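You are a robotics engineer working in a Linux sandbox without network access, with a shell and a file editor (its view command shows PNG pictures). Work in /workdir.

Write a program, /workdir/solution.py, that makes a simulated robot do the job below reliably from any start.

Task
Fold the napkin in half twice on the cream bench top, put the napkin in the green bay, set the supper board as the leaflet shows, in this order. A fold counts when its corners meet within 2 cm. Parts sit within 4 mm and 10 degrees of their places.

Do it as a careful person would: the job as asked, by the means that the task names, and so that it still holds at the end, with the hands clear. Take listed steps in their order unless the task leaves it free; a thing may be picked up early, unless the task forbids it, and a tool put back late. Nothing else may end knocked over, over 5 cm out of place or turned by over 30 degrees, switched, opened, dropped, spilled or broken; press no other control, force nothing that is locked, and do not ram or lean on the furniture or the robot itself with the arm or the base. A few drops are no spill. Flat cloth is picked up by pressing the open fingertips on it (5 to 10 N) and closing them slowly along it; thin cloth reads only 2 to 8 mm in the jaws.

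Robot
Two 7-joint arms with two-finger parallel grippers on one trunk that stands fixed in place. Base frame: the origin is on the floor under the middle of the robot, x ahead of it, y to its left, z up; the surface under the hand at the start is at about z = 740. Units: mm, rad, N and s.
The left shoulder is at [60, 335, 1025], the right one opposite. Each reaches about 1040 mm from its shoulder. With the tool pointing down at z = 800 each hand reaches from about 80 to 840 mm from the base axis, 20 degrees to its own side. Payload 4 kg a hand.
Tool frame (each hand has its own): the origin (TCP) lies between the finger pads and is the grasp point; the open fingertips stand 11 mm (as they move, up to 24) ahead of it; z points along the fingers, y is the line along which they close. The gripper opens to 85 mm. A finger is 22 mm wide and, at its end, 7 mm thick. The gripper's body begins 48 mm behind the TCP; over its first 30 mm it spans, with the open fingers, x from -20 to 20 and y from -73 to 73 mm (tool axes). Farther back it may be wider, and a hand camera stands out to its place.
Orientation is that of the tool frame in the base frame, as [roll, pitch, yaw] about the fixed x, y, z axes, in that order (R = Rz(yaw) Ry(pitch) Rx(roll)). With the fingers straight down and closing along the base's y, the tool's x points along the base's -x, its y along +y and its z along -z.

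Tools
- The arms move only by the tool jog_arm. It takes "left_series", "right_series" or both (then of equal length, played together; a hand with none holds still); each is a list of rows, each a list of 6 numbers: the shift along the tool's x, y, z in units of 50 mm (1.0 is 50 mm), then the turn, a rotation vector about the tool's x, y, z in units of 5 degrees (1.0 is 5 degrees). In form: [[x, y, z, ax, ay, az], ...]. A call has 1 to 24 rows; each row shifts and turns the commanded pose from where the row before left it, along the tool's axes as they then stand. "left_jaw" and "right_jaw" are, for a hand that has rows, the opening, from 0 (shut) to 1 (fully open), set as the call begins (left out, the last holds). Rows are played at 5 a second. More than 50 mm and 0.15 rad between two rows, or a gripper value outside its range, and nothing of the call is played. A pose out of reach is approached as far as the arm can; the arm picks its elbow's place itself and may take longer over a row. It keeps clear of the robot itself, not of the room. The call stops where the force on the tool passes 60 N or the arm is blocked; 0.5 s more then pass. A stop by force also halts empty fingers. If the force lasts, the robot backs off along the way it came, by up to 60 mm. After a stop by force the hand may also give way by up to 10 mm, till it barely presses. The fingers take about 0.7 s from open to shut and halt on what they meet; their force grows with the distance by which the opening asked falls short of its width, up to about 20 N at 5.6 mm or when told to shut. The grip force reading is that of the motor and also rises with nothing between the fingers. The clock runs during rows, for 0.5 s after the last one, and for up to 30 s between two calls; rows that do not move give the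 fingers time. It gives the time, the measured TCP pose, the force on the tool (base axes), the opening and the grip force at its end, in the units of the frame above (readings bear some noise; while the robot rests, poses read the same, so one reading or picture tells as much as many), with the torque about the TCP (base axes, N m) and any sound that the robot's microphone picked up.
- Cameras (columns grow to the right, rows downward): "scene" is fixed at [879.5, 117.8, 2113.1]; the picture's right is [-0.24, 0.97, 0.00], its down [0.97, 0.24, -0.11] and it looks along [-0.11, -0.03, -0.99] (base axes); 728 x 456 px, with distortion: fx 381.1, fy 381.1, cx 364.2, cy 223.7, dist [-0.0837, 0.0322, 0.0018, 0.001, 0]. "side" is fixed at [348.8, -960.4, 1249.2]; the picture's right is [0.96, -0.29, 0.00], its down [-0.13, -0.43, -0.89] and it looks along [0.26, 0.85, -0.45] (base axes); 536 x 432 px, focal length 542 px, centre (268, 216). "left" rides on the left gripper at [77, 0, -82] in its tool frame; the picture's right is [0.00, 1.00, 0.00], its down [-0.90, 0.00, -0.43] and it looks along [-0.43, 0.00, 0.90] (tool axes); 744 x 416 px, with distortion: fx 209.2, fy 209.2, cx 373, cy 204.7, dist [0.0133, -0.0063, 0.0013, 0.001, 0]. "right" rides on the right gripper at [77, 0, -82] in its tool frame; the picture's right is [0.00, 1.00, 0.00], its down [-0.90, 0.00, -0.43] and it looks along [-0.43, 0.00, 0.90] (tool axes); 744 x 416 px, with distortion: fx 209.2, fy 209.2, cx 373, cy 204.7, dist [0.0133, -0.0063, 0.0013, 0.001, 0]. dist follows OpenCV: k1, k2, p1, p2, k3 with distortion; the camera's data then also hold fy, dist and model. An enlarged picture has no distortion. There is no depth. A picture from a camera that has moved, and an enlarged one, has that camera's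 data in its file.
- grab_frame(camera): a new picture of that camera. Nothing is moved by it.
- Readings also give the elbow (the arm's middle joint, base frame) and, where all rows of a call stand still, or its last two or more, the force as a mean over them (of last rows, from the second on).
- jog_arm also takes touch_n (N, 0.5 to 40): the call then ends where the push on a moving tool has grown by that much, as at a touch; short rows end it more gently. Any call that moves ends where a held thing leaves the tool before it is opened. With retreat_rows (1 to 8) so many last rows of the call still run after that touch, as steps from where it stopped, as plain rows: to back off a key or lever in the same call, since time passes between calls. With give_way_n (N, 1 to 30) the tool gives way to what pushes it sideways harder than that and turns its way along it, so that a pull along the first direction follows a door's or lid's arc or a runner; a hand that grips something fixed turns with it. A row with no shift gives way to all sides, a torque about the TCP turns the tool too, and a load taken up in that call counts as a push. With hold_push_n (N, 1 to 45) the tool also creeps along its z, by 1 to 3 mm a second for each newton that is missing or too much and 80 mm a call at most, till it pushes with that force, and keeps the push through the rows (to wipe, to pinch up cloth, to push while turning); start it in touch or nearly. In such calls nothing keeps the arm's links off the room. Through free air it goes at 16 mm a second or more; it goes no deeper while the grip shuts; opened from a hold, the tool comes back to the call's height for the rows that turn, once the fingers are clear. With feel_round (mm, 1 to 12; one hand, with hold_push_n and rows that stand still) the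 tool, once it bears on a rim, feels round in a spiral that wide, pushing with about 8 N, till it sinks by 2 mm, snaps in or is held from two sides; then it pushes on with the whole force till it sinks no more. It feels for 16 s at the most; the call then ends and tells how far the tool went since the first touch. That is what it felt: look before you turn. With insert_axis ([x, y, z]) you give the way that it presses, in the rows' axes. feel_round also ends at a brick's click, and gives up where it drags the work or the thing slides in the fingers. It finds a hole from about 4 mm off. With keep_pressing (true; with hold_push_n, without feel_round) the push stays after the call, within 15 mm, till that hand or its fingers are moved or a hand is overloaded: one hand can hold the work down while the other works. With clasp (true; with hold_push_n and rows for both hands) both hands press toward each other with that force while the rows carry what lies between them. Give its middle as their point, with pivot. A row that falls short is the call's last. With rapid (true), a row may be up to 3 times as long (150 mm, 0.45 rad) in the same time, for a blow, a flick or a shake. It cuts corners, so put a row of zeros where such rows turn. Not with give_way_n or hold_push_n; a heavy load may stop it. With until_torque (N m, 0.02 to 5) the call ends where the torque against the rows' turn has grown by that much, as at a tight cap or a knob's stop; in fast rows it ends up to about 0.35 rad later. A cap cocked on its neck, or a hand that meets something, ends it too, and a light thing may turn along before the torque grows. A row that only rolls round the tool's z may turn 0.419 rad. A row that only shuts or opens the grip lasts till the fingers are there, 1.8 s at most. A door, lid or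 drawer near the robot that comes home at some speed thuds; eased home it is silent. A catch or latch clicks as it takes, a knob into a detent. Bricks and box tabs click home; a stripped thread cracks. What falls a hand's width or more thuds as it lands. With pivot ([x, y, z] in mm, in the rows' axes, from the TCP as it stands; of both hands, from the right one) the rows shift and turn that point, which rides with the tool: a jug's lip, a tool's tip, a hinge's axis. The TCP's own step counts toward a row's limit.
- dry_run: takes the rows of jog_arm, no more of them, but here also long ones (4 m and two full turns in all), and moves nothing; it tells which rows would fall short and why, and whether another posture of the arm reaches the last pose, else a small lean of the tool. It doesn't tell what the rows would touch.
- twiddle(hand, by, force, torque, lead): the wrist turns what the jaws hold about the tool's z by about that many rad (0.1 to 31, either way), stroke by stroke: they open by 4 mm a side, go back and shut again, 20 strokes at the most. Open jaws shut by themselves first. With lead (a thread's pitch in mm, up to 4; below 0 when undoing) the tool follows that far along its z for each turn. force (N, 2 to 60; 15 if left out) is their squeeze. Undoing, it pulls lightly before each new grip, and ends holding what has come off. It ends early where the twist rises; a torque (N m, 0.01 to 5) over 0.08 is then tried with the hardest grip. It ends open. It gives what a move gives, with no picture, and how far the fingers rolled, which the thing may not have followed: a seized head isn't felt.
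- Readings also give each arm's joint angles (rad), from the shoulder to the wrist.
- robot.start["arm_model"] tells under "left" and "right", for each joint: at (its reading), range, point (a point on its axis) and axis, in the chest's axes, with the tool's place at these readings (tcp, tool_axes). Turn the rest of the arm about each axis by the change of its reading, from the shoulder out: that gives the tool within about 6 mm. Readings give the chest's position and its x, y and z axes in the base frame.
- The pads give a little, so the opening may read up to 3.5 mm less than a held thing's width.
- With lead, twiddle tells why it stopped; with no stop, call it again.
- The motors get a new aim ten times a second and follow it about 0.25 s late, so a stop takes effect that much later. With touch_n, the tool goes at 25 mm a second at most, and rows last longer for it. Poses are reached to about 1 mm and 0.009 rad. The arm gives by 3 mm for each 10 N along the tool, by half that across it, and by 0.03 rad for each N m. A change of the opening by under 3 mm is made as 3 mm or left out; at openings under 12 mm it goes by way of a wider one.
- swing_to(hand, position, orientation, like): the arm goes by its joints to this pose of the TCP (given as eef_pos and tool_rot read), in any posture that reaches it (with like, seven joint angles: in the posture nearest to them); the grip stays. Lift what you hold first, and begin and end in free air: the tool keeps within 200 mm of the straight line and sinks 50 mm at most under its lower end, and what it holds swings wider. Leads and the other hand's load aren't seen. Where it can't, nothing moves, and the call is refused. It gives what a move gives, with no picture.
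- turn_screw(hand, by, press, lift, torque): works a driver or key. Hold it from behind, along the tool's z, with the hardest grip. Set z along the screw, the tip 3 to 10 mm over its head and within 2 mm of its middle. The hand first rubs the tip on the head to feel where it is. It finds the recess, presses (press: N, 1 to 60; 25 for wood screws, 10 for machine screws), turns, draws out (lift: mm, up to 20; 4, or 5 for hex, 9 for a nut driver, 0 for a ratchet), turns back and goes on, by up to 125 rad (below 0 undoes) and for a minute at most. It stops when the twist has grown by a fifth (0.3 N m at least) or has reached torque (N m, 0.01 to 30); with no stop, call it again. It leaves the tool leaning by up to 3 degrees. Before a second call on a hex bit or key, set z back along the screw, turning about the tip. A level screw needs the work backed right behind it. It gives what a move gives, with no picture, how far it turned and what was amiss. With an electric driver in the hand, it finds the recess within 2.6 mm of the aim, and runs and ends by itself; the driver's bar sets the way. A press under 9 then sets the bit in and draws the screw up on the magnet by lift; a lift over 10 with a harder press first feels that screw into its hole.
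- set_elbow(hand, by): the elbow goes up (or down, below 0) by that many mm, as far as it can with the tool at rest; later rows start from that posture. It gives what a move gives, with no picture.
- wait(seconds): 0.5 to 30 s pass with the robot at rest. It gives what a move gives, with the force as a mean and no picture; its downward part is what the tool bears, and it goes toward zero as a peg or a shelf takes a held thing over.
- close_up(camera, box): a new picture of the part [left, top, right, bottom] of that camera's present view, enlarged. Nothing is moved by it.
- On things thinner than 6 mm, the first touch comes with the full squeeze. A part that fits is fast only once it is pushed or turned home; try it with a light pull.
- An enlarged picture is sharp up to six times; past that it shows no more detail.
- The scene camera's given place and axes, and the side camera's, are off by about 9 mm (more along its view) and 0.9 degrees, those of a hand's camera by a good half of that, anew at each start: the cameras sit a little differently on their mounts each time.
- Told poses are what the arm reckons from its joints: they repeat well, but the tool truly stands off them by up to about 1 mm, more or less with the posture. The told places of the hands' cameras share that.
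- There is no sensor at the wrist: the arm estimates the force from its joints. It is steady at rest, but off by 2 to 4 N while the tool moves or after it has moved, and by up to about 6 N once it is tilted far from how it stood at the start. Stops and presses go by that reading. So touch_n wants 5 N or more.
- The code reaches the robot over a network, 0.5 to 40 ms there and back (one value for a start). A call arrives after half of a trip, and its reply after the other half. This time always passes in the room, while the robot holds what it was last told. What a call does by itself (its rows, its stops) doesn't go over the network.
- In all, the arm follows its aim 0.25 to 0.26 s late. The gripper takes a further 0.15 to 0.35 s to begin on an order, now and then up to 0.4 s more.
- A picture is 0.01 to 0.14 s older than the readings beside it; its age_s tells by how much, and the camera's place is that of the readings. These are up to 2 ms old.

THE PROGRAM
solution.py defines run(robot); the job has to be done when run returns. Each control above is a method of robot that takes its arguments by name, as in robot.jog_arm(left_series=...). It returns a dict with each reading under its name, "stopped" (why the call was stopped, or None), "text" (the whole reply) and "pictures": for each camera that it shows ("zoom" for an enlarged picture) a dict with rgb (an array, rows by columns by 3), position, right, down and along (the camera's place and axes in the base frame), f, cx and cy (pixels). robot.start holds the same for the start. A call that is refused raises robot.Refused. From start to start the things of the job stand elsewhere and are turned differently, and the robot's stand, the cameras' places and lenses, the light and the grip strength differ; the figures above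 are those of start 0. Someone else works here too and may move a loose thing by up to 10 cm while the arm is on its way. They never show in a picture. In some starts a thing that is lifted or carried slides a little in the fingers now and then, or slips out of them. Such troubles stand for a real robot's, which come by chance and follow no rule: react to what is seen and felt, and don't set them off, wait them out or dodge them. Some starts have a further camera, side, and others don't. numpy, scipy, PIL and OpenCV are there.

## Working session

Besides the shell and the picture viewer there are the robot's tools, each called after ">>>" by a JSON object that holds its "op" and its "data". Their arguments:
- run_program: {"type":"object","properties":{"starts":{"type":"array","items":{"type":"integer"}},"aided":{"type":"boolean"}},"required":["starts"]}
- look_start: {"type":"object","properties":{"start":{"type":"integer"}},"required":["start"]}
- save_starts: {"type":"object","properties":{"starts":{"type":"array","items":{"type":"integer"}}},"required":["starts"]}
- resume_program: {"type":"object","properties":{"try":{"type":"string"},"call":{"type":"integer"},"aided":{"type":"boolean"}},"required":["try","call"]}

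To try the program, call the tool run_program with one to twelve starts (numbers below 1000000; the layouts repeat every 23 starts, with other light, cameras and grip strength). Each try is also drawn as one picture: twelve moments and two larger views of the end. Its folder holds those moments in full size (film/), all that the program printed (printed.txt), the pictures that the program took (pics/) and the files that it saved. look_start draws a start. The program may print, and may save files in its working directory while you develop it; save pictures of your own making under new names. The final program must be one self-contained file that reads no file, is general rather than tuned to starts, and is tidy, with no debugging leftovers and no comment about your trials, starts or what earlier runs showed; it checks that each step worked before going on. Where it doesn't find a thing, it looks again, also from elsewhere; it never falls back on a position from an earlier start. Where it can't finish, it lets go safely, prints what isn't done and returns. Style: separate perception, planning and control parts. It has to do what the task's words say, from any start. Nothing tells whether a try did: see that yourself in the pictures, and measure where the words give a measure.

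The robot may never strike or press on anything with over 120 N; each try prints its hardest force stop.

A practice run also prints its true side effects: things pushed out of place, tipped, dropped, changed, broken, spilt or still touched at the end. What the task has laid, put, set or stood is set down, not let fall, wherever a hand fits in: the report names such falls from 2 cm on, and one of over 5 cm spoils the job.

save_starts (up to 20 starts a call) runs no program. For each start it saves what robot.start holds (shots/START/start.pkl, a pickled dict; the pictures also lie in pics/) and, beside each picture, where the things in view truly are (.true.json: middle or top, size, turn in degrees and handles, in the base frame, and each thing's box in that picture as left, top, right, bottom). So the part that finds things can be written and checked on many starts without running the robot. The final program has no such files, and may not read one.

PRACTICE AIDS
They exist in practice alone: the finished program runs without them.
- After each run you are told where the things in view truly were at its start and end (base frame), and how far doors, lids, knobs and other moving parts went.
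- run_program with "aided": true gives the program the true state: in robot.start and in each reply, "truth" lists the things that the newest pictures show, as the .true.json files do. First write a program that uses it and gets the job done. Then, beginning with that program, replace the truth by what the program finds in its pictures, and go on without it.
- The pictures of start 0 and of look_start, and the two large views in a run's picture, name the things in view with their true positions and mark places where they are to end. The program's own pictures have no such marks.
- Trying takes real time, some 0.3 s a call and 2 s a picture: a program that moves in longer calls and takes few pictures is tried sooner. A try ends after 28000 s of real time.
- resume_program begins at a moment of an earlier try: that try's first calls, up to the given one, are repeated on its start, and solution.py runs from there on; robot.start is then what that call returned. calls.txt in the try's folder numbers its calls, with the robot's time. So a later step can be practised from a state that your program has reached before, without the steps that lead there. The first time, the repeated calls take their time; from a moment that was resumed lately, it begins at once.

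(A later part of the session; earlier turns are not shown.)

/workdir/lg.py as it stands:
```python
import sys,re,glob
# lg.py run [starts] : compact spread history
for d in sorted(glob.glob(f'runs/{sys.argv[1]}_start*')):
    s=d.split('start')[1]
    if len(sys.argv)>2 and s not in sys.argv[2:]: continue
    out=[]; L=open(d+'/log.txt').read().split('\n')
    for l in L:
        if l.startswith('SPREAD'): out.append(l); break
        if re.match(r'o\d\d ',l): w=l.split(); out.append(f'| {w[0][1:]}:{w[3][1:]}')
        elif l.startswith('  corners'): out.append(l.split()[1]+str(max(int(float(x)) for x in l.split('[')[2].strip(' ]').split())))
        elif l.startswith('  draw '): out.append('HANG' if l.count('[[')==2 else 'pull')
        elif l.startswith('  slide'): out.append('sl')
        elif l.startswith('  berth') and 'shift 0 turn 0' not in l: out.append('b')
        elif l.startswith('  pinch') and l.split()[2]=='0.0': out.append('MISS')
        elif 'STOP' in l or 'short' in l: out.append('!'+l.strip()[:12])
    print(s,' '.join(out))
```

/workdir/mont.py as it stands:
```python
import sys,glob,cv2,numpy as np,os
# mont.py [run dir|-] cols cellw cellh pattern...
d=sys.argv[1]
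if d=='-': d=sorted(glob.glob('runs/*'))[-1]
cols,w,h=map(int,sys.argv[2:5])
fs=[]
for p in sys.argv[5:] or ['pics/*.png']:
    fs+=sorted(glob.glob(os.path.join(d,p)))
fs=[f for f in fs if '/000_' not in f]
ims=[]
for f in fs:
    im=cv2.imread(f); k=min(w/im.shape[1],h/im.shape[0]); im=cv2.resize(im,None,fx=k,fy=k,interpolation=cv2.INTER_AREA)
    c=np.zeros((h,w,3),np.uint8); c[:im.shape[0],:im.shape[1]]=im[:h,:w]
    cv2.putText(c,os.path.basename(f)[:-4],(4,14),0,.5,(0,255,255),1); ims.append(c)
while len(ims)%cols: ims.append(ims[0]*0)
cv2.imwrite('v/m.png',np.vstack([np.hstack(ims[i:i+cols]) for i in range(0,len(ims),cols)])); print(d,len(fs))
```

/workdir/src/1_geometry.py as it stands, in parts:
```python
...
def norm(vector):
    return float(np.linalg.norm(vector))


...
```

>>> {"op": "run_program", "data": {"starts": [0,2,3,5,7,9,10,13,18,22], "aided": true}}

```text
start 0: the program ran to its end; ended at 364 s after 195 calls; force stops 0; side effects: none; picture: runs/077_start0/film.png
truly, at the start (base frame, mm): napkin middle [689.0, 391.0, 754.0], its own corners [[719.0, 417.0, 740.0], [767.0, 352.0, 741.0], [667.0, 270.0, 744.0], [620.0, 516.0, 741.0]], 35% lying open; cream bench top top [840.0, 130.0, 740.0], turned -90.0 degrees; green bay top [730.0, 60.0, 752.0], turned -90.0 degrees; milk bottle middle [681.0, -400.0, 786.0], turned -165.0 degrees; candle holder middle [556.0, 103.0, 757.0], turned 154.0 degrees; clementine middle [570.0, 15.0, 760.0], turned -110.0 degrees; mince pie middle [563.0, -109.0, 751.0], turned -1.0 degrees; mince pie middle [565.0, -211.0, 751.0], turned -168.0 degrees; candle middle [641.0, -319.0, 766.0], turned 61.0 degrees; candle ring middle [579.0, 197.0, 744.0], turned -71.0 degrees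; carrot middle [768.0, -303.0, 749.0], turned 20.0 degrees; candle rest middle [555.0, -290.0, 748.0], turned -90.0 degrees; supper board middle [730.0, -40.0, 753.0], turned -90.0 degrees
truly, at the end (base frame, mm): napkin middle [724.0, 56.0, 759.0], its own corners [[790.0, 131.0, 753.0], [779.0, 131.0, 753.0], [776.0, 156.0, 753.0], [785.0, 127.0, 760.0]], 22% lying open; cream bench top top [840.0, 130.0, 740.0], turned -90.0 degrees; green bay top [730.0, 60.0, 752.0], turned -90.0 degrees; milk bottle middle [681.0, -400.0, 786.0], turned -165.0 degrees; candle holder middle [556.0, 103.0, 757.0], turned 154.0 degrees; clementine middle [570.0, 15.0, 760.0], turned -110.0 degrees; mince pie middle [563.0, -109.0, 751.0], turned -1.0 degrees; mince pie middle [565.0, -211.0, 751.0], turned -168.0 degrees; candle middle [641.0, -319.0, 766.0], turned 61.0 degrees; candle ring middle [579.0, 197.0, 744.0], turned -71.0 degrees; carrot middle [768.0, -303.0, 749.0], turned 20.0 degrees; supper board middle [730.0, -40.0, 753.0], turned -90.0 degrees; leaflet middle [1025.0, -108.0, 873.0], turned -98.0 degrees

start 2: the program ran to its end; ended at 319 s after 186 calls; force stops 0; side effects: none; picture: runs/077_start2/film.png
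truly, at the start (base frame, mm): napkin middle [653.0, 288.0, 755.0], its own corners [[676.0, 315.0, 741.0], [737.0, 261.0, 741.0], [672.0, 187.0, 741.0], [540.0, 365.0, 741.0]], 32% lying open; cream bench top top [840.0, 30.0, 740.0], turned -90.0 degrees; green bay top [730.0, -40.0, 752.0], turned -90.0 degrees; milk bottle middle [766.0, -468.0, 786.0], turned -176.0 degrees; candle holder middle [545.0, -58.0, 757.0], turned -55.0 degrees; clementine middle [576.0, 104.0, 760.0], turned 109.0 degrees; mince pie middle [565.0, -148.0, 751.0], turned -52.0 degrees; mince pie middle [569.0, -241.0, 751.0], turned -81.0 degrees; candle middle [594.0, -491.0, 766.0], turned 140.0 degrees; candle ring middle [688.0, 112.0, 744.0], turned -69.0 degrees; carrot middle [694.0, -386.0, 749.0], turned -1.0 degrees; candle rest middle [555.0, -390.0, 748.0], turned -90.0 degrees; supper board middle [730.0, -140.0, 753.0], turned -90.0 degrees
truly, at the end (base frame, mm): napkin middle [689.0, 379.0, 748.0], its own corners [[821.0, 271.0, 741.0], [583.0, 395.0, 741.0], [721.0, 486.0, 754.0], [731.0, 463.0, 753.0]], 36% lying open; cream bench top top [840.0, 30.0, 740.0], turned -90.0 degrees; green bay top [730.0, -40.0, 752.0], turned -90.0 degrees; milk bottle middle [766.0, -468.0, 786.0], turned -176.0 degrees; candle holder middle [545.0, -58.0, 757.0], turned -55.0 degrees; clementine middle [576.0, 104.0, 760.0], turned 109.0 degrees; mince pie middle [565.0, -148.0, 751.0], turned -52.0 degrees; mince pie middle [569.0, -241.0, 751.0], turned -81.0 degrees; candle middle [594.0, -491.0, 766.0], turned 140.0 degrees; candle ring middle [682.0, -507.0, 744.0], turned -90.0 degrees; carrot middle [694.0, -386.0, 749.0], turned -1.0 degrees; supper board middle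 [730.0, -140.0, 753.0], turned -90.0 degrees; leaflet middle [1009.0, -105.0, 873.0], turned -102.0 degrees
the napkin is out of reach

start 3: the program ran to its end; ended at 384 s after 221 calls; force stops 0; side effects: none; picture: runs/077_start3/film.png
truly, at the start (base frame, mm): napkin middle [642.0, 238.0, 754.0], its own corners [[662.0, 276.0, 741.0], [729.0, 235.0, 741.0], [664.0, 151.0, 741.0], [513.0, 302.0, 741.0]], 36% lying open; cream bench top top [840.0, -20.0, 740.0], turned -90.0 degrees; green bay top [730.0, -90.0, 752.0], turned -90.0 degrees; milk bottle middle [767.0, -539.0, 786.0], turned 11.0 degrees; candle holder middle [565.0, 82.0, 757.0], turned 68.0 degrees; clementine middle [542.0, -185.0, 760.0], turned -102.0 degrees; mince pie middle [561.0, -258.0, 751.0], turned -92.0 degrees; mince pie middle [555.0, -371.0, 751.0], turned -87.0 degrees; candle middle [657.0, -518.0, 766.0], turned 120.0 degrees; candle ring middle [580.0, -13.0, 744.0], turned -16.0 degrees; carrot middle [715.0, -464.0, 749.0], turned 7.0 degrees; candle rest middle [555.0, -440.0, 748.0], turned -90.0 degrees; supper board middle [730.0, -190.0, 753.0], turned -90.0 degrees
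truly, at the end (base frame, mm): napkin middle [732.0, -89.0, 761.0], its own corners [[660.0, -19.0, 755.0], [661.0, -13.0, 754.0], [656.0, -15.0, 754.0], [653.0, -26.0, 753.0]], 21% lying open; cream bench top top [840.0, -20.0, 740.0], turned -90.0 degrees; green bay top [730.0, -90.0, 752.0], turned -90.0 degrees; milk bottle middle [767.0, -539.0, 786.0], turned 11.0 degrees; candle holder middle [565.0, 82.0, 757.0], turned 68.0 degrees; clementine middle [542.0, -185.0, 760.0], turned -102.0 degrees; mince pie middle [561.0, -258.0, 751.0], turned -92.0 degrees; mince pie middle [555.0, -371.0, 751.0], turned -87.0 degrees; candle middle [657.0, -518.0, 766.0], turned 120.0 degrees; candle ring middle [580.0, -13.0, 744.0], turned -16.0 degrees; carrot middle [715.0, -464.0, 749.0], turned 7.0 degrees; supper board middle [730.0, -190.0, 753.0], turned -90.0 degrees; leaflet middle [1029.0, -94.0, 873.0], turned -89.0 degrees; candle rest middle [555.0, -440.0, 748.0], turned -90.0 degrees

start 5: the program ran to its end; ended at 384 s after 227 calls; force stops 0; side effects: none; picture: runs/077_start5/film.png
truly, at the start (base frame, mm): napkin middle [753.0, -354.0, 755.0], its own corners [[804.0, -353.0, 741.0], [780.0, -435.0, 741.0], [687.0, -448.0, 741.0], [738.0, -213.0, 742.0]], 36% lying open; cream bench top top [651.0, -608.0, 740.0], turned -135.0 degrees; green bay top [523.0, -580.0, 752.0], turned -135.0 degrees; milk bottle middle [167.0, -833.0, 786.0], turned 16.0 degrees; candle holder middle [401.0, -449.0, 757.0], turned -133.0 degrees; clementine middle [351.0, -497.0, 760.0], turned -149.0 degrees; mince pie middle [269.0, -593.0, 751.0], turned -19.0 degrees; mince pie middle [109.0, -776.0, 751.0], turned 119.0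 degrees; candle middle [243.0, -671.0, 766.0], turned 54.0 degrees; candle ring middle [484.0, -370.0, 744.0], turned 135.0 degrees; carrot middle [304.0, -891.0, 749.0], turned -49.0 degrees; candle rest middle [152.0, -704.0, 748.0], turned -135.0 degrees
truly, at the end (base frame, mm): napkin middle [520.0, -579.0, 757.0], its own corners [[627.0, -575.0, 753.0], [627.0, -577.0, 754.0], [627.0, -580.0, 759.0], [619.0, -571.0, 761.0]], 22% lying open; cream bench top top [651.0, -608.0, 740.0], turned -135.0 degrees; green bay top [523.0, -580.0, 752.0], turned -135.0 degrees; milk bottle middle [167.0, -833.0, 786.0], turned 16.0 degrees; candle holder middle [401.0, -449.0, 757.0], turned -133.0 degrees; clementine middle [351.0, -497.0, 760.0], turned -149.0 degrees; mince pie middle [269.0, -593.0, 751.0], turned -19.0 degrees; mince pie middle [109.0, -776.0, 751.0], turned 119.0 degrees; candle middle [243.0, -671.0, 766.0], turned 54.0 degrees; candle ring middle [484.0, -370.0, 744.0], turned 135.0 degrees; carrot middle [304.0, -891.0, 749.0], turned -49.0 degrees; supper board middle [453.0, -651.0, 753.0], turned -135.0 degrees; leaflet middle [584.0, -907.0, 873.0], turned -142.0 degrees; candle rest middle [152.0, -704.0, 748.0], turned -135.0 degrees

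start 7: the program ran to its end; ended at 457 s after 241 calls; force stops 0; side effects: none; picture: runs/077_start7/film.png
truly, at the start (base frame, mm): napkin middle [649.0, 192.0, 755.0], its own corners [[659.0, 237.0, 741.0], [735.0, 202.0, 746.0], [721.0, 75.0, 745.0], [511.0, 228.0, 741.0]], 37% lying open; cream bench top top [840.0, -70.0, 740.0], turned -90.0 degrees; green bay top [730.0, -140.0, 752.0], turned -90.0 degrees; milk bottle middle [568.0, -401.0, 786.0], turned -45.0 degrees; candle holder middle [524.0, -99.0, 757.0], turned -80.0 degrees; clementine middle [558.0, -193.0, 760.0], turned 37.0 degrees; mince pie middle [568.0, -293.0, 751.0], turned -105.0 degrees; mince pie middle [590.0, -588.0, 751.0], turned 111.0 degrees; candle middle [855.0, -500.0, 766.0], turned 33.0 degrees; candle ring middle [570.0, -35.0, 744.0], turned -85.0 degrees; carrot middle [712.0, -516.0, 749.0], turned -10.0 degrees; candle rest middle [555.0, -490.0, 748.0], turned -90.0 degrees; supper board middle [730.0, -240.0, 753.0], turned -90.0 degrees
truly, at the end (base frame, mm): napkin middle [715.0, -146.0, 761.0], its own corners [[784.0, -78.0, 754.0], [800.0, -100.0, 753.0], [738.0, -75.0, 756.0], [792.0, -76.0, 753.0]], 24% lying open; cream bench top top [840.0, -70.0, 740.0], turned -90.0 degrees; green bay top [730.0, -140.0, 752.0], turned -90.0 degrees; milk bottle middle [568.0, -401.0, 786.0], turned -45.0 degrees; candle holder middle [524.0, -99.0, 757.0], turned -80.0 degrees; clementine middle [558.0, -193.0, 760.0], turned 37.0 degrees; mince pie middle [568.0, -293.0, 751.0], turned -105.0 degrees; mince pie middle [590.0, -588.0, 751.0], turned 111.0 degrees; candle middle [855.0, -500.0, 766.0], turned 33.0 degrees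; candle ring middle [570.0, -35.0, 744.0], turned -85.0 degrees; carrot middle [712.0, -516.0, 749.0], turned -10.0 degrees; supper board middle [730.0, -240.0, 753.0], turned -90.0 degrees; leaflet middle [1026.0, -203.0, 873.0], turned -89.0 degrees; candle rest middle [555.0, -490.0, 748.0], turned -90.0 degrees

start 9: the program ran to its end; ended at 396 s after 235 calls; force stops 0; side effects: none; picture: runs/077_start9/film.png
truly, at the start (base frame, mm): napkin middle [692.0, 393.0, 757.0], its own corners [[718.0, 434.0, 741.0], [776.0, 372.0, 752.0], [712.0, 326.0, 741.0], [578.0, 474.0, 741.0]], 32% lying open; cream bench top top [840.0, 130.0, 740.0], turned -90.0 degrees; green bay top [730.0, 60.0, 752.0], turned -90.0 degrees; milk bottle middle [576.0, -398.0, 786.0], turned -138.0 degrees; candle holder middle [544.0, 67.0, 757.0], turned -37.0 degrees; clementine middle [568.0, -17.0, 760.0], turned -148.0 degrees; mince pie middle [576.0, -121.0, 751.0], turned 172.0 degrees; mince pie middle [695.0, -391.0, 751.0], turned -126.0 degrees; candle middle [843.0, -342.0, 766.0], turned 44.0 degrees; candle ring middle [605.0, 215.0, 744.0], turned 100.0 degrees; carrot middle [681.0, -294.0, 749.0], turned 10.0 degrees; candle rest middle [555.0, -290.0, 748.0], turned -90.0 degrees; supper board middle [730.0, -40.0, 753.0], turned -90.0 degrees
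truly, at the end (base frame, mm): napkin middle [732.0, 56.0, 756.0], its own corners [[796.0, 143.0, 753.0], [799.0, 140.0, 754.0], [803.0, 137.0, 756.0], [809.0, 125.0, 757.0]], 24% lying open; cream bench top top [840.0, 130.0, 740.0], turned -90.0 degrees; green bay top [730.0, 60.0, 752.0], turned -90.0 degrees; milk bottle middle [576.0, -398.0, 786.0], turned -138.0 degrees; candle holder middle [544.0, 67.0, 757.0], turned -37.0 degrees; clementine middle [568.0, -17.0, 760.0], turned -148.0 degrees; mince pie middle [576.0, -121.0, 751.0], turned 172.0 degrees; mince pie middle [695.0, -391.0, 751.0], turned -126.0 degrees; candle middle [843.0, -342.0, 766.0], turned 44.0 degrees; candle ring middle [547.0, -204.0, 744.0], turned 91.0 degrees; carrot middle [681.0, -294.0, 749.0], turned 10.0 degrees; supper board middle [730.0, -40.0, 753.0], turned -90.0 degrees; leaflet middle [1009.0, -82.0, 873.0], turned -73.0 degrees

start 10: the program ran to its end; ended at 335 s after 185 calls; force stops 0; side effects: none; picture: runs/077_start10/film.png
truly, at the start (base frame, mm): napkin middle [674.0, 239.0, 755.0], its own corners [[711.0, 274.0, 741.0], [757.0, 208.0, 752.0], [683.0, 139.0, 741.0], [564.0, 319.0, 741.0]], 35% lying open; cream bench top top [840.0, 30.0, 740.0], turned -90.0 degrees; green bay top [762.0, -252.0, 752.0], turned 93.0 degrees; milk bottle middle [644.0, -483.0, 786.0], turned -134.0 degrees; candle holder middle [562.0, -15.0, 757.0], turned -120.0 degrees; clementine middle [575.0, -113.0, 760.0], turned -84.0 degrees; mince pie middle [586.0, -213.0, 751.0], turned -72.0 degrees; mince pie middle [574.0, -307.0, 751.0], turned -66.0 degrees; candle middle [839.0, -455.0, 766.0], turned 6.0 degrees; candle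 ring middle [534.0, 66.0, 744.0], turned 114.0 degrees; carrot middle [667.0, -416.0, 749.0], turned -1.0 degrees; candle rest middle [555.0, -390.0, 748.0], turned -90.0 degrees
truly, at the end (base frame, mm): napkin middle [768.0, -253.0, 758.0], its own corners [[697.0, -182.0, 763.0], [697.0, -182.0, 758.0], [681.0, -187.0, 757.0], [683.0, -184.0, 754.0]], 23% lying open; cream bench top top [840.0, 30.0, 740.0], turned -90.0 degrees; green bay top [762.0, -252.0, 752.0], turned 93.0 degrees; milk bottle middle [644.0, -483.0, 786.0], turned -134.0 degrees; candle holder middle [562.0, -15.0, 757.0], turned -120.0 degrees; clementine middle [575.0, -113.0, 760.0], turned -84.0 degrees; mince pie middle [586.0, -213.0, 751.0], turned -72.0 degrees; mince pie middle [574.0, -307.0, 751.0], turned -66.0 degrees; candle middle [839.0, -455.0, 766.0], turned 6.0 degrees; candle ring middle [534.0, 66.0, 744.0], turned 114.0 degrees; carrot middle [667.0, -416.0, 749.0], turned -1.0 degrees; supper board middle [756.0, -152.0, 753.0], turned 93.0 degrees; candle rest middle [555.0, -390.0, 748.0], turned -90.0 degrees; leaflet middle [1036.0, -187.0, 873.0], turned -92.0 degrees

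start 13: the program ran to its end; ended at 624 s after 346 calls; force stops 0; side effects: none; picture: runs/077_start13/film.png
truly, at the start (base frame, mm): napkin middle [662.0, 179.0, 755.0], its own corners [[688.0, 211.0, 741.0], [744.0, 184.0, 755.0], [686.0, 71.0, 741.0], [555.0, 270.0, 741.0]], 36% lying open; cream bench top top [840.0, -20.0, 740.0], turned -90.0 degrees; green bay top [730.0, -90.0, 752.0], turned -90.0 degrees; milk bottle middle [762.0, -494.0, 786.0], turned 173.0 degrees; candle holder middle [526.0, -106.0, 757.0], turned 55.0 degrees; clementine middle [568.0, -190.0, 760.0], turned 46.0 degrees; mince pie middle [555.0, -358.0, 751.0], turned 1.0 degrees; mince pie middle [650.0, -544.0, 751.0], turned 27.0 degrees; candle middle [574.0, -266.0, 766.0], turned 143.0 degrees; candle ring middle [516.0, 31.0, 744.0], turned 169.0 degrees; carrot middle [649.0, -446.0, 749.0], turned -3.0 degrees; candle rest middle [555.0, -440.0, 748.0], turned -90.0 degrees; supper board middle [730.0, -190.0, 753.0], turned -90.0 degrees
truly, at the end (base frame, mm): napkin middle [734.0, -84.0, 761.0], its own corners [[660.0, -22.0, 755.0], [659.0, -16.0, 753.0], [667.0, -5.0, 753.0], [665.0, -20.0, 755.0]], 22% lying open; cream bench top top [840.0, -20.0, 740.0], turned -90.0 degrees; green bay top [730.0, -90.0, 752.0], turned -90.0 degrees; milk bottle middle [762.0, -494.0, 786.0], turned 173.0 degrees; candle holder middle [526.0, -106.0, 757.0], turned 55.0 degrees; clementine middle [568.0, -190.0, 760.0], turned 46.0 degrees; mince pie middle [555.0, -358.0, 751.0], turned 1.0 degrees; mince pie middle [650.0, -544.0, 751.0], turned 27.0 degrees; candle middle [574.0, -266.0, 766.0], turned 143.0 degrees; candle ring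 middle [516.0, 31.0, 744.0], turned 169.0 degrees; carrot middle [649.0, -446.0, 749.0], turned -3.0 degrees; supper board middle [730.0, -190.0, 753.0], turned -90.0 degrees; leaflet middle [1010.0, -218.0, 873.0], turned -82.0 degrees; candle rest middle [555.0, -440.0, 748.0], turned -90.0 degrees

start 18: the program ran to its end; ended at 443 s after 244 calls; force stops 0; side effects: none; picture: runs/077_start18/film.png
truly, at the start (base frame, mm): napkin middle [682.0, 228.0, 756.0], its own corners [[714.0, 276.0, 741.0], [754.0, 191.0, 743.0], [693.0, 154.0, 741.0], [586.0, 336.0, 741.0]], 33% lying open; cream bench top top [840.0, -70.0, 740.0], turned -90.0 degrees; green bay top [730.0, -140.0, 752.0], turned -90.0 degrees; milk bottle middle [878.0, -549.0, 786.0], turned 5.0 degrees; candle holder middle [545.0, -153.0, 757.0], turned 11.0 degrees; clementine middle [553.0, -233.0, 760.0], turned -90.0 degrees; mince pie middle [537.0, -352.0, 751.0], turned -63.0 degrees; mince pie middle [782.0, -513.0, 751.0], turned 120.0 degrees; candle middle [610.0, -549.0, 766.0], turned -123.0 degrees; candle ring middle [545.0, 40.0, 744.0], turned 165.0 degrees; carrot middle [656.0, -494.0, 749.0], turned 1.0 degrees; candle rest middle [555.0, -490.0, 748.0], turned -90.0 degrees; supper board middle [730.0, -240.0, 753.0], turned -90.0 degrees
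truly, at the end (base frame, mm): napkin middle [729.0, -142.0, 759.0], its own corners [[809.0, -64.0, 753.0], [807.0, -67.0, 754.0], [765.0, -44.0, 753.0], [749.0, -74.0, 758.0]], 24% lying open; cream bench top top [840.0, -70.0, 740.0], turned -90.0 degrees; green bay top [730.0, -140.0, 752.0], turned -90.0 degrees; milk bottle middle [878.0, -549.0, 786.0], turned 5.0 degrees; candle holder middle [545.0, -153.0, 757.0], turned 11.0 degrees; clementine middle [553.0, -233.0, 760.0], turned -90.0 degrees; mince pie middle [537.0, -352.0, 751.0], turned -63.0 degrees; mince pie middle [782.0, -513.0, 751.0], turned 120.0 degrees; candle middle [610.0, -549.0, 766.0], turned -123.0 degrees; candle ring middle [545.0, 40.0, 744.0], turned 165.0 degrees; carrot middle [656.0, -494.0, 749.0], turned 1.0 degrees; supper board middle [730.0, -240.0, 753.0], turned -90.0 degrees; leaflet middle [997.0, -289.0, 873.0], turned -86.0 degrees; candle rest middle [555.0, -490.0, 748.0], turned -90.0 degrees

start 22: the program ran to its end; ended at 817 s after 441 calls; force stops 0; side effects: none; picture: runs/077_start22/film.png
truly, at the start (base frame, mm): napkin middle [679.0, 279.0, 755.0], its own corners [[693.0, 316.0, 741.0], [759.0, 264.0, 741.0], [729.0, 183.0, 741.0], [563.0, 349.0, 741.0]], 32% lying open; cream bench top top [840.0, 30.0, 740.0], turned -90.0 degrees; green bay top [730.0, -40.0, 752.0], turned -90.0 degrees; milk bottle middle [807.0, -398.0, 786.0], turned 10.0 degrees; candle holder middle [546.0, 18.0, 757.0], turned -20.0 degrees; clementine middle [564.0, -260.0, 760.0], turned 80.0 degrees; mince pie middle [555.0, -170.0, 751.0], turned -174.0 degrees; mince pie middle [547.0, -462.0, 751.0], turned 96.0 degrees; candle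 middle [886.0, -457.0, 766.0], turned 94.0 degrees; candle ring middle [577.0, 118.0, 744.0], turned 115.0 degrees; carrot middle [708.0, -403.0, 749.0], turned -2.0 degrees; candle rest middle [555.0, -390.0, 748.0], turned -90.0 degrees; supper board middle [730.0, -140.0, 753.0], turned -90.0 degrees
truly, at the end (base frame, mm): napkin middle [724.0, -41.0, 758.0], its own corners [[808.0, 25.0, 761.0], [804.0, 1.0, 763.0], [806.0, 28.0, 760.0], [804.0, 16.0, 761.0]], 23% lying open; cream bench top top [840.0, 30.0, 740.0], turned -90.0 degrees; green bay top [730.0, -40.0, 752.0], turned -90.0 degrees; milk bottle middle [807.0, -398.0, 786.0], turned 10.0 degrees; candle holder middle [546.0, 18.0, 757.0], turned -20.0 degrees; clementine middle [564.0, -260.0, 760.0], turned 80.0 degrees; mince pie middle [555.0, -170.0, 751.0], turned -174.0 degrees; mince pie middle [547.0, -462.0, 751.0], turned 96.0 degrees; candle middle [886.0, -457.0, 766.0], turned 94.0 degrees; candle ring middle [577.0, 118.0, 744.0], turned 115.0 degrees; carrot middle [708.0, -403.0, 749.0], turned -2.0 degrees; supper board middle [730.0, -140.0, 753.0], turned -90.0 degrees; leaflet middle [974.0, -128.0, 873.0], turned -92.0 degrees
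```

```bash
cd /workdir; python3 lg.py 077 | cut -c1-420
```

```text
Traceback (most recent call last):
  File "/workdir/lg.py", line 10, in <module>
    elif l.startswith('  corners'): out.append(l.split()[1]+str(max(int(float(x)) for x in l.split('[')[2].strip(' ]').split())))
                                                                ~~~^^^^^^^^^^^^^^^^^^^^^^^^^^^^^^^^^^^^^^^^^^^^^^^^^^^^^^^^^^^^
  File "/workdir/lg.py", line 10, in <genexpr>
    elif l.startswith('  corners'): out.append(l.split()[1]+str(max(int(float(x)) for x in l.split('[')[2].strip(' ]').split())))
                                                                        ~~~~~^^^
ValueError: could not convert string to float: '58.]'
```

```bash
cd /workdir; cat > lg.py <<'E'
import sys,re,glob,json
import numpy as np
# lg.py run [starts] : compact history
def C(l):
    m=re.findall(r'\[\[-?\d+,-?\d+,-?\d+\].*\]\]',l); return np.array(json.loads(m[-1])) if m else None
def mx(c): return int(max(np.linalg.norm(a-b) for a in c for b in c))
for d in sorted(glob.glob(f'runs/{sys.argv[1]}_start*'),key=lambda d:int(d.split('start')[1])):
    s=d.split('start')[1]
    if len(sys.argv)>2 and s not in sys.argv[2:]: continue
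    out=[]; L=open(d+'/log.txt').read().split('\n'); stage=0
    for l in L:
        w=l.split()
        if not w: continue
        if w[0] in('SPREAD','FOLD1','FOLD2','DONE'): out.append(w[0][0]+w[0][-1]+'@'+w[1]); stage={'SPREAD':1,'FOLD1':2,'FOLD2':3,'DONE':4}[w[0]]
        elif re.match(r'o\d\d ',l):
            if stage==0: out.append(f'|{w[0][1:]}:{w[3][1:]}')
            elif '|' in l and l.split('|')[1].strip():
                c=np.array([[int(x) for x in t.split(',')] for t in l.split('|')[1].split()[:4]]); D=np.linalg.norm(c[:,None]-c,axis=2)
                if mx(c)<150: out.append(f'<{mx(c)}>')
                else:
                    p=min(((D[0,1],D[2,3]),(D[0,3],D[1,2])),key=sum); out.append('<%d/%d>'%p)
        elif w[0]=='corners': out.append(w[1]+str(max(int(float(x)) for x in l.split('[')[2].split(']')[0].split())))
        elif w[0]=='draw': out.append('HANG' if l.count('[[')==2 else 'pull')
        elif w[0]=='slide': out.append('sl')
        elif w[0]=='smooth': out.append('sm')
        elif w[0]=='pleat': out.append('P'+'/'.join(re.findall(r"', (\d+\.\d)",l)))
        elif w[0]=='pinch' and w[2]=='0.0,': out.append('MISS')
        elif 'STOP' in l or 'short' in l or l.startswith('the '): out.append('!'+l.strip()[:30])
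    print(s,' '.join(out))
E
python3 lg.py 077
```

```text
0 |00:.33 ---T141 pull |01:.57 T-TT176 pull |02:.63 T-TT207 HANG |03:.87 -TTT28 SD@99 P4.4/2.1 <3/6> F1@128 P2.8 <30> F2@156 <30> P6.0 <29> <30> DE@195
2 |00:.31 ---T158 pull MISS |01:.63 T-TT191 HANG |02:.91 TTTT16 sl |03:.94 TTTT9 SD@133 P5.3/2.3 !STOP 148 row 5 (right hand): t <278/10> F1@162 P5.7 <268/25> sm !short right [ -99.4 -190.8  11 !the napkin is out of reach
3 |00:.35 ---T151 pull |01:.57 T-TT204 HANG |02:.81 TTTT32 sl |03:.80 TTTT41 sl |04:.84 TT-T29 sl |05:.83 -TTT50 sl |06:.85 -TTT41 SD@120 !short right [ -6.6 -13.    4.1 P2.9/2.0 <12/13> F1@151 P3.5 <9> F2@179 <12> P4.1 <14> <14> DE@220
5 |00:.34 --T-145 pull MISS |01:.60 T-TT165 HANG |02:.83 TT-T51 sl |03:.88 TT-T28 sl |04:.88 TT-T30 SD@106 P1.6/2.0 <270/298> P2.0/2.0 <9/8> F1@162 P2.3 <11> F2@188 <11> P3.6 <13> <12> DE@227
7 |00:.36 -T-T158 pull |01:.64 T-TT192 HANG |02:.77 -TTT42 sl |03:.83 -TTT42 SD@91 P2.9/2.0 <238/298> P3.3/2.0 <234/269> P2.0/2.4 <104/55> F1@173 P4.8 <102> F2@199 <101> P7.7 <68> <66> DE@241
9 |00:.32 ---T173 pull |01:.60 T-TT183 pull |02:.69 T-TT162 HANG |03:.83 TT-T27 sl |04:.94 TTTT8 SD@138 P2.9/1.4 <12/8> F1@168 P3.2 <25> F2@196 <24> P4.7 <21> <21> DE@235
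10 |00:.35 ---T164 pull |01:.65 T-TT173 HANG |02:.89 TTT-23 sl |03:.95 TTTT11 SD@90 P1.5/2.4 <8/9> F1@120 P6.0 <11> F2@146 <12> P3.6 <18> <17> DE@185
13 |00:.36 ---T148 pull |01:.56 ---T141 pull |02:.87 -TT-45 pull |03:.70 TTT-126 pull |04:.74 TTT-87 sl |05:.77 TTT-91 sl |06:.78 TTT-91 HANG |07:.78 -T-T79 sl |08:.77 -T-T83 pull |09:.84 TT--77 pull |10:.84 T--T49 sl |11:.89 T--T54 HANG |12:.81 -TTT55 sl |13:.92 -TT-30 sl |14:.92 -TT-40 SD@250 P1.6/1.6 <3/2> F1@280 P6.4 <16> F2@308 <16> P4.5 <21> <17> DE@346
18 |00:.32 ---T159 pull MISS |01:.57 T-TT182 HANG |02:.87 -TT-29 sl |03:.95 TTTT12 SD@108 P2.0/2.0 <32/18> F1@137 P4.8 <31/24> sm !short right [ -8.3 -15.2   5.6 <32/25> sm P6.0 <37> F2@202 <37> P4.4 <61> <60> DE@243
22 |00:.31 ---T149 pull !STOP 46 row 19 (left hand): th |01:.48 |02:.50 T--T154 pull |03:.53 T--T132 pull |04:.57 T---127 pull |05:.50 TT--148 pull |06:.56 TT--132 pull |07:.52 TT--197 pull |08:.46 T-TT127 HANG |09:.68 -TTT98 sl |10:.69 -TTT92 sl |11:.72 -TTT100 pull MISS |12:.58 TT--188 HANG |13:.81 TT--50 sl |14:.89 -T-T41 sl |15:.89 -T-T43 pull |16:.88 TT-T45 sl |17:.89 TT-T42 HANG |18:.84 -T--36 sl |19:.93 TT-T19 sl |20:.91 TT-T11 SD@344 P1.4/2.2 <4/10> F1@373 P3.2 <35> F2@401 <36> P6.8 <25> <27> DE@441
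```

```bash
cd /workdir; for s in 0 2 3 5 7 9 10 13 18 22; do echo == $s; grep -e legs1 -e after1 -e 'spots' runs/077_start$s/log.txt | sed -e 's/  */ /g' -e 's/, /,/g' -e 's/\.0//g' | cut -c1-150; done
```

```text
== 0
 spots [[-116,-4],[117,-0]] [22.9 0. ] [[-158,-149,2],[-137,145,2],[153,149,16],[153,-152,8]]
 legs1 1 [[130,137],[139,146]] [[126,126],[136,134]] [[-166,-127,2],[-152,129,2],[162,137,4],[148,-142,5]]
 after1 [[-165,-49,9],[-166,-49,6],[150,-64,1],[149,-65,7]]
== 2
 spots [[-122,-3],[127,-1]] [17.2 0. ] [[-158,-155,1],[-154,156,5],[153,161,1],[152,-155,1]]
 legs1 1 [[138,143],[137,144]] [[136,138],[135,140]] [[-158,-141,1],[-156,142,3],[156,144,1],[155,-139,1]]
 after1 [[-45,-161,1],[88,84,1],[192,-48,13],[184,-55,12]]
== 3
 spots [[-100,4],[110,-5]] [10. 0.] [[-137,-156,1],[-136,152,-15],[112,155,1],[124,-158,1]]
 legs1 1 [[129,143],[137,143]] [[127,135],[136,141]] [[-146,-129,1],[-138,139,1],[119,138,1],[116,-146,1]]
 after1 [[-141,-53,1],[-131,-59,1],[127,-55,2],[116,-63,1]]
== 5
 spots [[-89,11],[122,1]] [37.2 15.8] [[130,155,9],[139,-156,5],[-115,-152,2],[-176,124,1]]
 legs1 -1 [[142,144],[129,139]] [[140,140],[124,137]] [[141,139,8],[146,-122,6],[-119,-140,1],[-171,135,2]]
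 spots [[-121,20],[122,3]] [38.7 17.2] [[155,142,9],[166,-128,7],[-93,-157,1],[-156,134,2]]
 legs1 -1 [[nan,127],[126,130]] [[140,123],[123,129]] [[152,130,9],[161,-119,6],[-105,-140,1],[-159,123,2]]
 after1 [[156,48,10],[160,49,1],[-150,57,2],[-155,50,5]]
== 7
 spots [[-79,15],[126,-4]] [0. 0.] [[-161,-173,1],[-175,99,1],[111,159,1],[152,-152,1]]
 legs1 1 [[127,148],[138,146]] [[156,90],[133,138]] [[-157,-153,1],[-178,67,1],[109,143,3],[154,-137,1]]
 spots [[-74,13],[129,-6]] [0. 0.] [[-159,-159,1],[-188,77,1],[102,151,1],[148,-144,1]]
 legs1 1 [[122,151],[126,136]] [[154,82],[121,126]] [[-156,-154,1],[-179,68,1],[104,133,3],[152,-125,1]]
 spots [[-73,10],[127,14]] [0. 0.] [[-170,-153,1],[-175,81,1],[117,114,2],[139,-155,1]]
 legs1 1 [[120,nan],[138,151]] [[151,67],[135,101]] [[-165,-142,1],[-161,78,1],[116,105,3],[144,-140,1]]
 after1 [[-161,-67,1],[-193,32,1],[114,-19,1],[151,-60,1]]
== 9
 spots [[-123,-0],[124,-2]] [25.8 0. ] [[-154,-155,9],[-158,154,6],[146,157,1],[156,-159,1]]
 legs1 1 [[127,139],[139,149]] [[126,131],[136,139]] [[-162,-129,9],[-161,135,1],[151,140,1],[150,-145,1]]
 after1 [[-164,-50,10],[-161,-59,2],[153,-64,2],[146,-68,3]]
== 10
 spots [[-124,-3],[127,-1]] [10. 0.] [[-159,-152,8],[-157,154,0],[150,158,9],[147,-151,10]]
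 legs1 1 [[140,145],[137,142]] [[138,138],[135,140]] [[-160,-140,8],[-156,140,1],[156,137,8],[151,-138,9]]
 after1 [[-163,-60,9],[-160,-61,1],[152,-62,1],[147,-63,9]]
== 13
 spots [[-126,1],[123,2]] [5.7 0. ] [[156,-154,1],[-150,-156,1],[-139,132,-36],[149,140,1]]
 legs1 1 [[144,147],[141,147]] [[137,132],[142,141]] [[161,-139,1],[-147,-145,1],[-146,138,-12],[149,135,11]]
 after1 [[154,-60,1],[-149,-65,2],[-152,-63,2],[151,-60,1]]
== 18
 spots [[-125,-0],[124,1]] [4.3 0. ] [[-154,-156,7],[-151,149,13],[156,156,1],[154,-157,2]]
 legs1 1 [[128,138],[139,146]] [[126,129],[135,138]] [[-163,-128,7],[-158,132,5],[158,140,1],[150,-143,2]]
 after1 [[-169,-34,6],[-152,-62,6],[159,-61,1],[142,-67,4]]
== 22
 spots [[-125,-1],[119,-2]] [22.9 0. ] [[142,-146,1],[-146,-153,4],[-154,146,12],[151,153,10]]
 legs1 1 [[140,142],[140,148]] [[136,133],[142,140]] [[147,-137,2],[-147,-141,3],[-157,131,9],[155,138,10]]
 after1 [[161,-63,3],[-149,-64,5],[-155,-57,1],[157,-65,1]]
```

```bash
cd /workdir; grep STOP runs/077_start2/log.txt; grep -e '  at' runs/077_start{2,18,7}/log.txt | sed -e 's/  */ /g' -e 's/, /,/g' | cut -c6-170; for s in 0 3 5 9 10 13 18 22; do echo == $s; grep -e legs2 -e after2 -e ' strip' -e lifted -e ' hang' runs/077_start$s/log.txt | sed -e 's/  */ /g' -e 's/, /,/g' -e 's/\.0//g' | cut -c1-150; done; python3 mont.py runs 6 250 250 '077_start7/o0[2-7].png' '077_start5/o0[2-7].png' '077_start3/o0[2-7].png' '077_start18/o0[2-7].png'
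```

```text
   STOP 148 row 5 (right hand): the held thing left the tool; the commanded pose is now the meas
077_start2/log.txt: at [0.0,1.9] s00 z 1 6 1 1 [[-130,-137,1],[-116,147,6],[187,99,1],[178,-87,1]]
077_start2/log.txt: at [0.0,2.3] s01 z 1 6 24 22 32:12 [[-89,-144,1],[117,28,6],[172,-214,24],[160,-213,22]]
077_start2/log.txt: at [0.0,1.9] s02 z 1 1 13 13 32:10 [[-45,-161,1],[88,84,1],[192,-48,13],[184,-54,13]]
077_start18/log.txt: at [2.0,2.0] s00 z 54 25 26 24 10:40 32:22 [[-167,4,54],[-146,21,25],[160,-1,26],[140,-11,24]]
077_start18/log.txt: at [2.0,2.0] s01 z 52 21 18 16 10:43 32:21 [[-169,-174,52],[-145,-157,21],[159,-183,18],[139,-190,16]]
077_start18/log.txt: at [2.0,2.0] s02 z 6 6 1 4 10:32 32:18 [[-169,-35,6],[-152,-62,6],[159,-61,1],[142,-67,4]]
077_start7/log.txt: at [2.0,2.4] s00 z 14 102 67 25 32:57 [[-144,11,14],[-176,49,102],[111,5,67],[142,-18,25]]
077_start7/log.txt: at [2.0,2.4] s01 z 7 79 62 18 32:53 [[-147,-186,7],[-161,-134,79],[111,-181,62],[142,-181,18]]
077_start7/log.txt: at [2.0,2.4] s02 z 1 1 1 1 32:59 [[-162,-70,1],[-194,28,1],[113,-16,1],[150,-63,1]]
== 0
 strip [20. 0.1] -1 [[53,-158,6],[54,-159,3],[55,157,-2],[56,157,4]]
 legs2 [128. 132.] [124. 132.] [[62,-126,6],[64,-129,3],[65,134,-2],[67,124,7]]
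 lifted 2.8 [ 91. 113.] [[67,-89,6],[68,-91,3],[63,117,-2],[68,98,2]]
 hang 0 2.8 1 s03 z -110 -113 -133 -108 10:9 20:26 21:22 30:30 31:23 32:34
 after2 [[76,60,1],[75,61,1],[76,88,1],[77,59,10]]
== 3
 strip [20. 11.5] -2 [[59,-158,-2],[64,-147,-2],[50,111,-1],[57,100,-2]]
 legs2 [123. 123.] [124. 102.] [[65,-124,1],[70,-118,-2],[55,77,-1],[61,62,-2]]
 lifted 3.2 [94. 68.] [[66,-93,0],[69,-90,-2],[59,40,0],[64,27,2]]
 hang 1 3.2 1 s03 z -108 -114 -110 -107 10:7 20:16 21:13 30:27 31:25 32:14
 after2 [[81,-74,5],[82,-77,2],[84,-74,2],[83,-68,1]]
== 5
 strip [20. 1.9] 0 [[54,-155,7],[55,-160,-2],[61,151,-1],[54,156,2]]
 legs2 [127. 133.] [127. 128.] [[59,-124,7],[61,-130,-2],[64,124,-1],[57,129,2]]
 lifted 2.3 [ 95. 102.] [[60,-91,7],[62,-97,-2],[60,99,-1],[52,103,2]]
 hang 0 2.3 1 s03 z -109 -112 -105 -110 10:23 20:37 21:16 30:41 31:24 32:19
 after2 [[75,72,1],[79,72,2],[80,72,5],[70,77,8]]
== 9
 strip [20. -1.6] -2 [[54,-157,7],[63,-154,-1],[55,161,-1],[59,154,0]]
 legs2 [123. 121.] [121. 126.] [[66,-121,9],[73,-125,-2],[68,122,-1],[71,111,0]]
 lifted 3.2 [90. 98.] [[69,-85,8],[75,-90,-2],[76,90,-1],[78,76,-1]]
 hang 0 3.2 2 s03 z -103 -111 -101 -83 10:21 20:34 21:18 30:49 31:38 32:22
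 after2 [[74,69,1],[81,69,1],[85,64,5],[89,49,4]]
== 10
 strip [20. -0.6] -1 [[56,-157,6],[58,-155,-2],[51,157,-2],[52,153,6]]
 legs2 [128. 125.] [126. 130.] [[65,-126,6],[66,-127,-2],[59,124,-2],[59,118,9]]
 lifted 2.8 [92. 92.] [[67,-89,6],[69,-89,-2],[69,86,-2],[69,80,7]]
 hang 1 2.8 1 s03 z -103 -111 -106 -108 10:12 20:15 21:13 30:46 31:37 32:36
 after2 [[80,-70,12],[81,-73,7],[88,-67,5],[79,-69,1]]
== 13
 strip [20. 0.1] 1 [[58,153,-2],[58,-150,-1],[57,-153,-1],[57,149,-2]]
 legs2 [125. 129.] [121. 125.] [[63,123,-2],[64,-117,1],[63,-122,1],[62,119,-2]]
 lifted 2.9 [91. 99.] [[63,97,-2],[66,-86,1],[65,-92,1],[63,93,-2]]
 hang 0 2.9 1 s03 z -98 -97 -103 -103 10:14 20:18 21:8 30:12 31:16 32:19
 after2 [[74,69,2],[75,68,1],[89,61,1],[74,67,2]]
== 18
 strip [20. -6.3] -5 [[42,-158,3],[68,-139,3],[43,171,-2],[49,154,1]]
 legs2 [125. 127.] [120. 140.] [[60,-122,2],[84,-99,3],[55,141,-2],[62,120,0]]
 strip [20.3 -3.7] -8 [[57,-159,2],[80,-136,3],[36,172,-2],[44,148,-1]]
 legs2 [129. 123.] [123. 135.] [[64,-126,2],[86,-101,3],[43,143,-2],[51,118,0]]
 lifted 2.4 [ 90. 114.] [[69,-87,2],[88,-62,3],[49,115,-2],[57,82,-1]]
 hang 0 2.4 1 s03 z -101 -96 -122 -88 10:9 20:31 21:32 30:43 31:38 32:38
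 after2 [[74,56,1],[79,50,1],[64,84,1],[55,56,7]]
== 22
 strip [20. 1.3] 2 [[62,155,0],[54,-155,2],[46,-160,-2],[64,151,-2]]
 legs2 [124. 128.] [134. 128.] [[71,124,-2],[60,-120,7],[58,-130,-2],[74,120,-2]]
 lifted 2.9 [ 97. 100.] [[70,97,-2],[66,-90,2],[65,-98,-2],[73,94,-2]]
 hang 1 2.5 1 s03 z -104 -95 -93 -111 10:47 20:47 21:24 30:13 31:40 32:45
 after2 [[71,-64,11],[51,-69,14],[83,-58,3],[72,-62,10]]
runs 24
```

View /workdir/v/m.png

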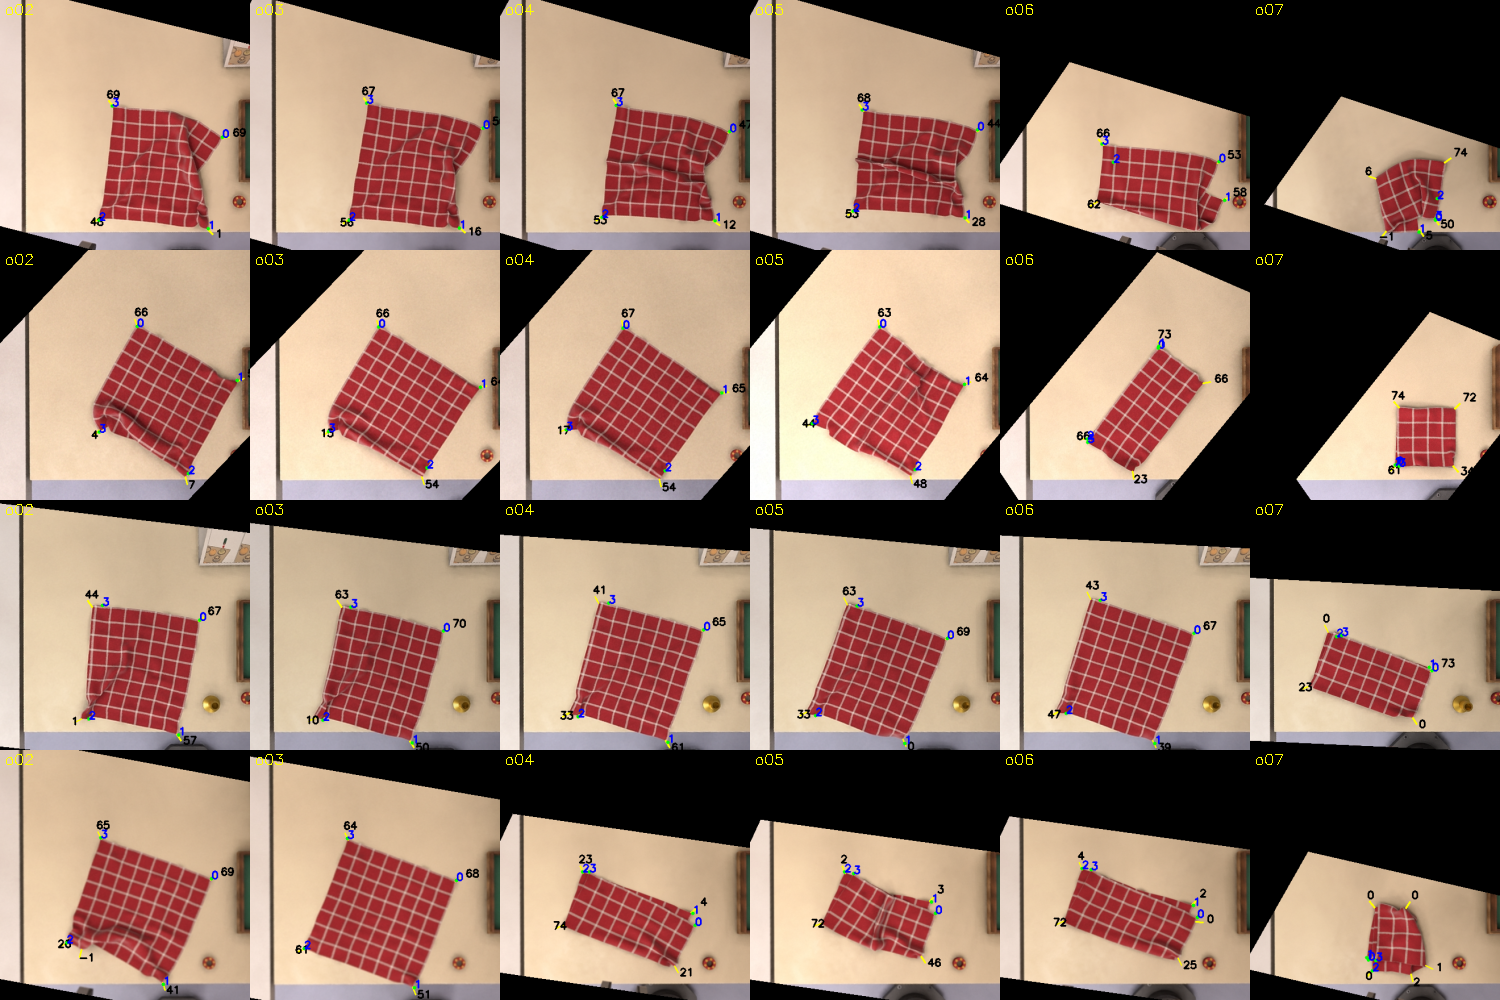

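```bash
cd /workdir; python3 mont.py runs 5 300 240 '077_start18/g00.png' '077_start18/s0[012].png' '077_start2/g00.png' '077_start0/g0[23].png' '077_start0/s03.png' '077_start0/o05.png' '077_start2/s00.png' '077_start22/g0[23].png' '077_start22/s03.png' '077_start22/o22.png' '077_start9/o06.png' '077_start9/g0[23].png' '077_start9/s03.png' '077_start5/s03.png' '077_start13/s03.png'
```

```text
runs 20
```

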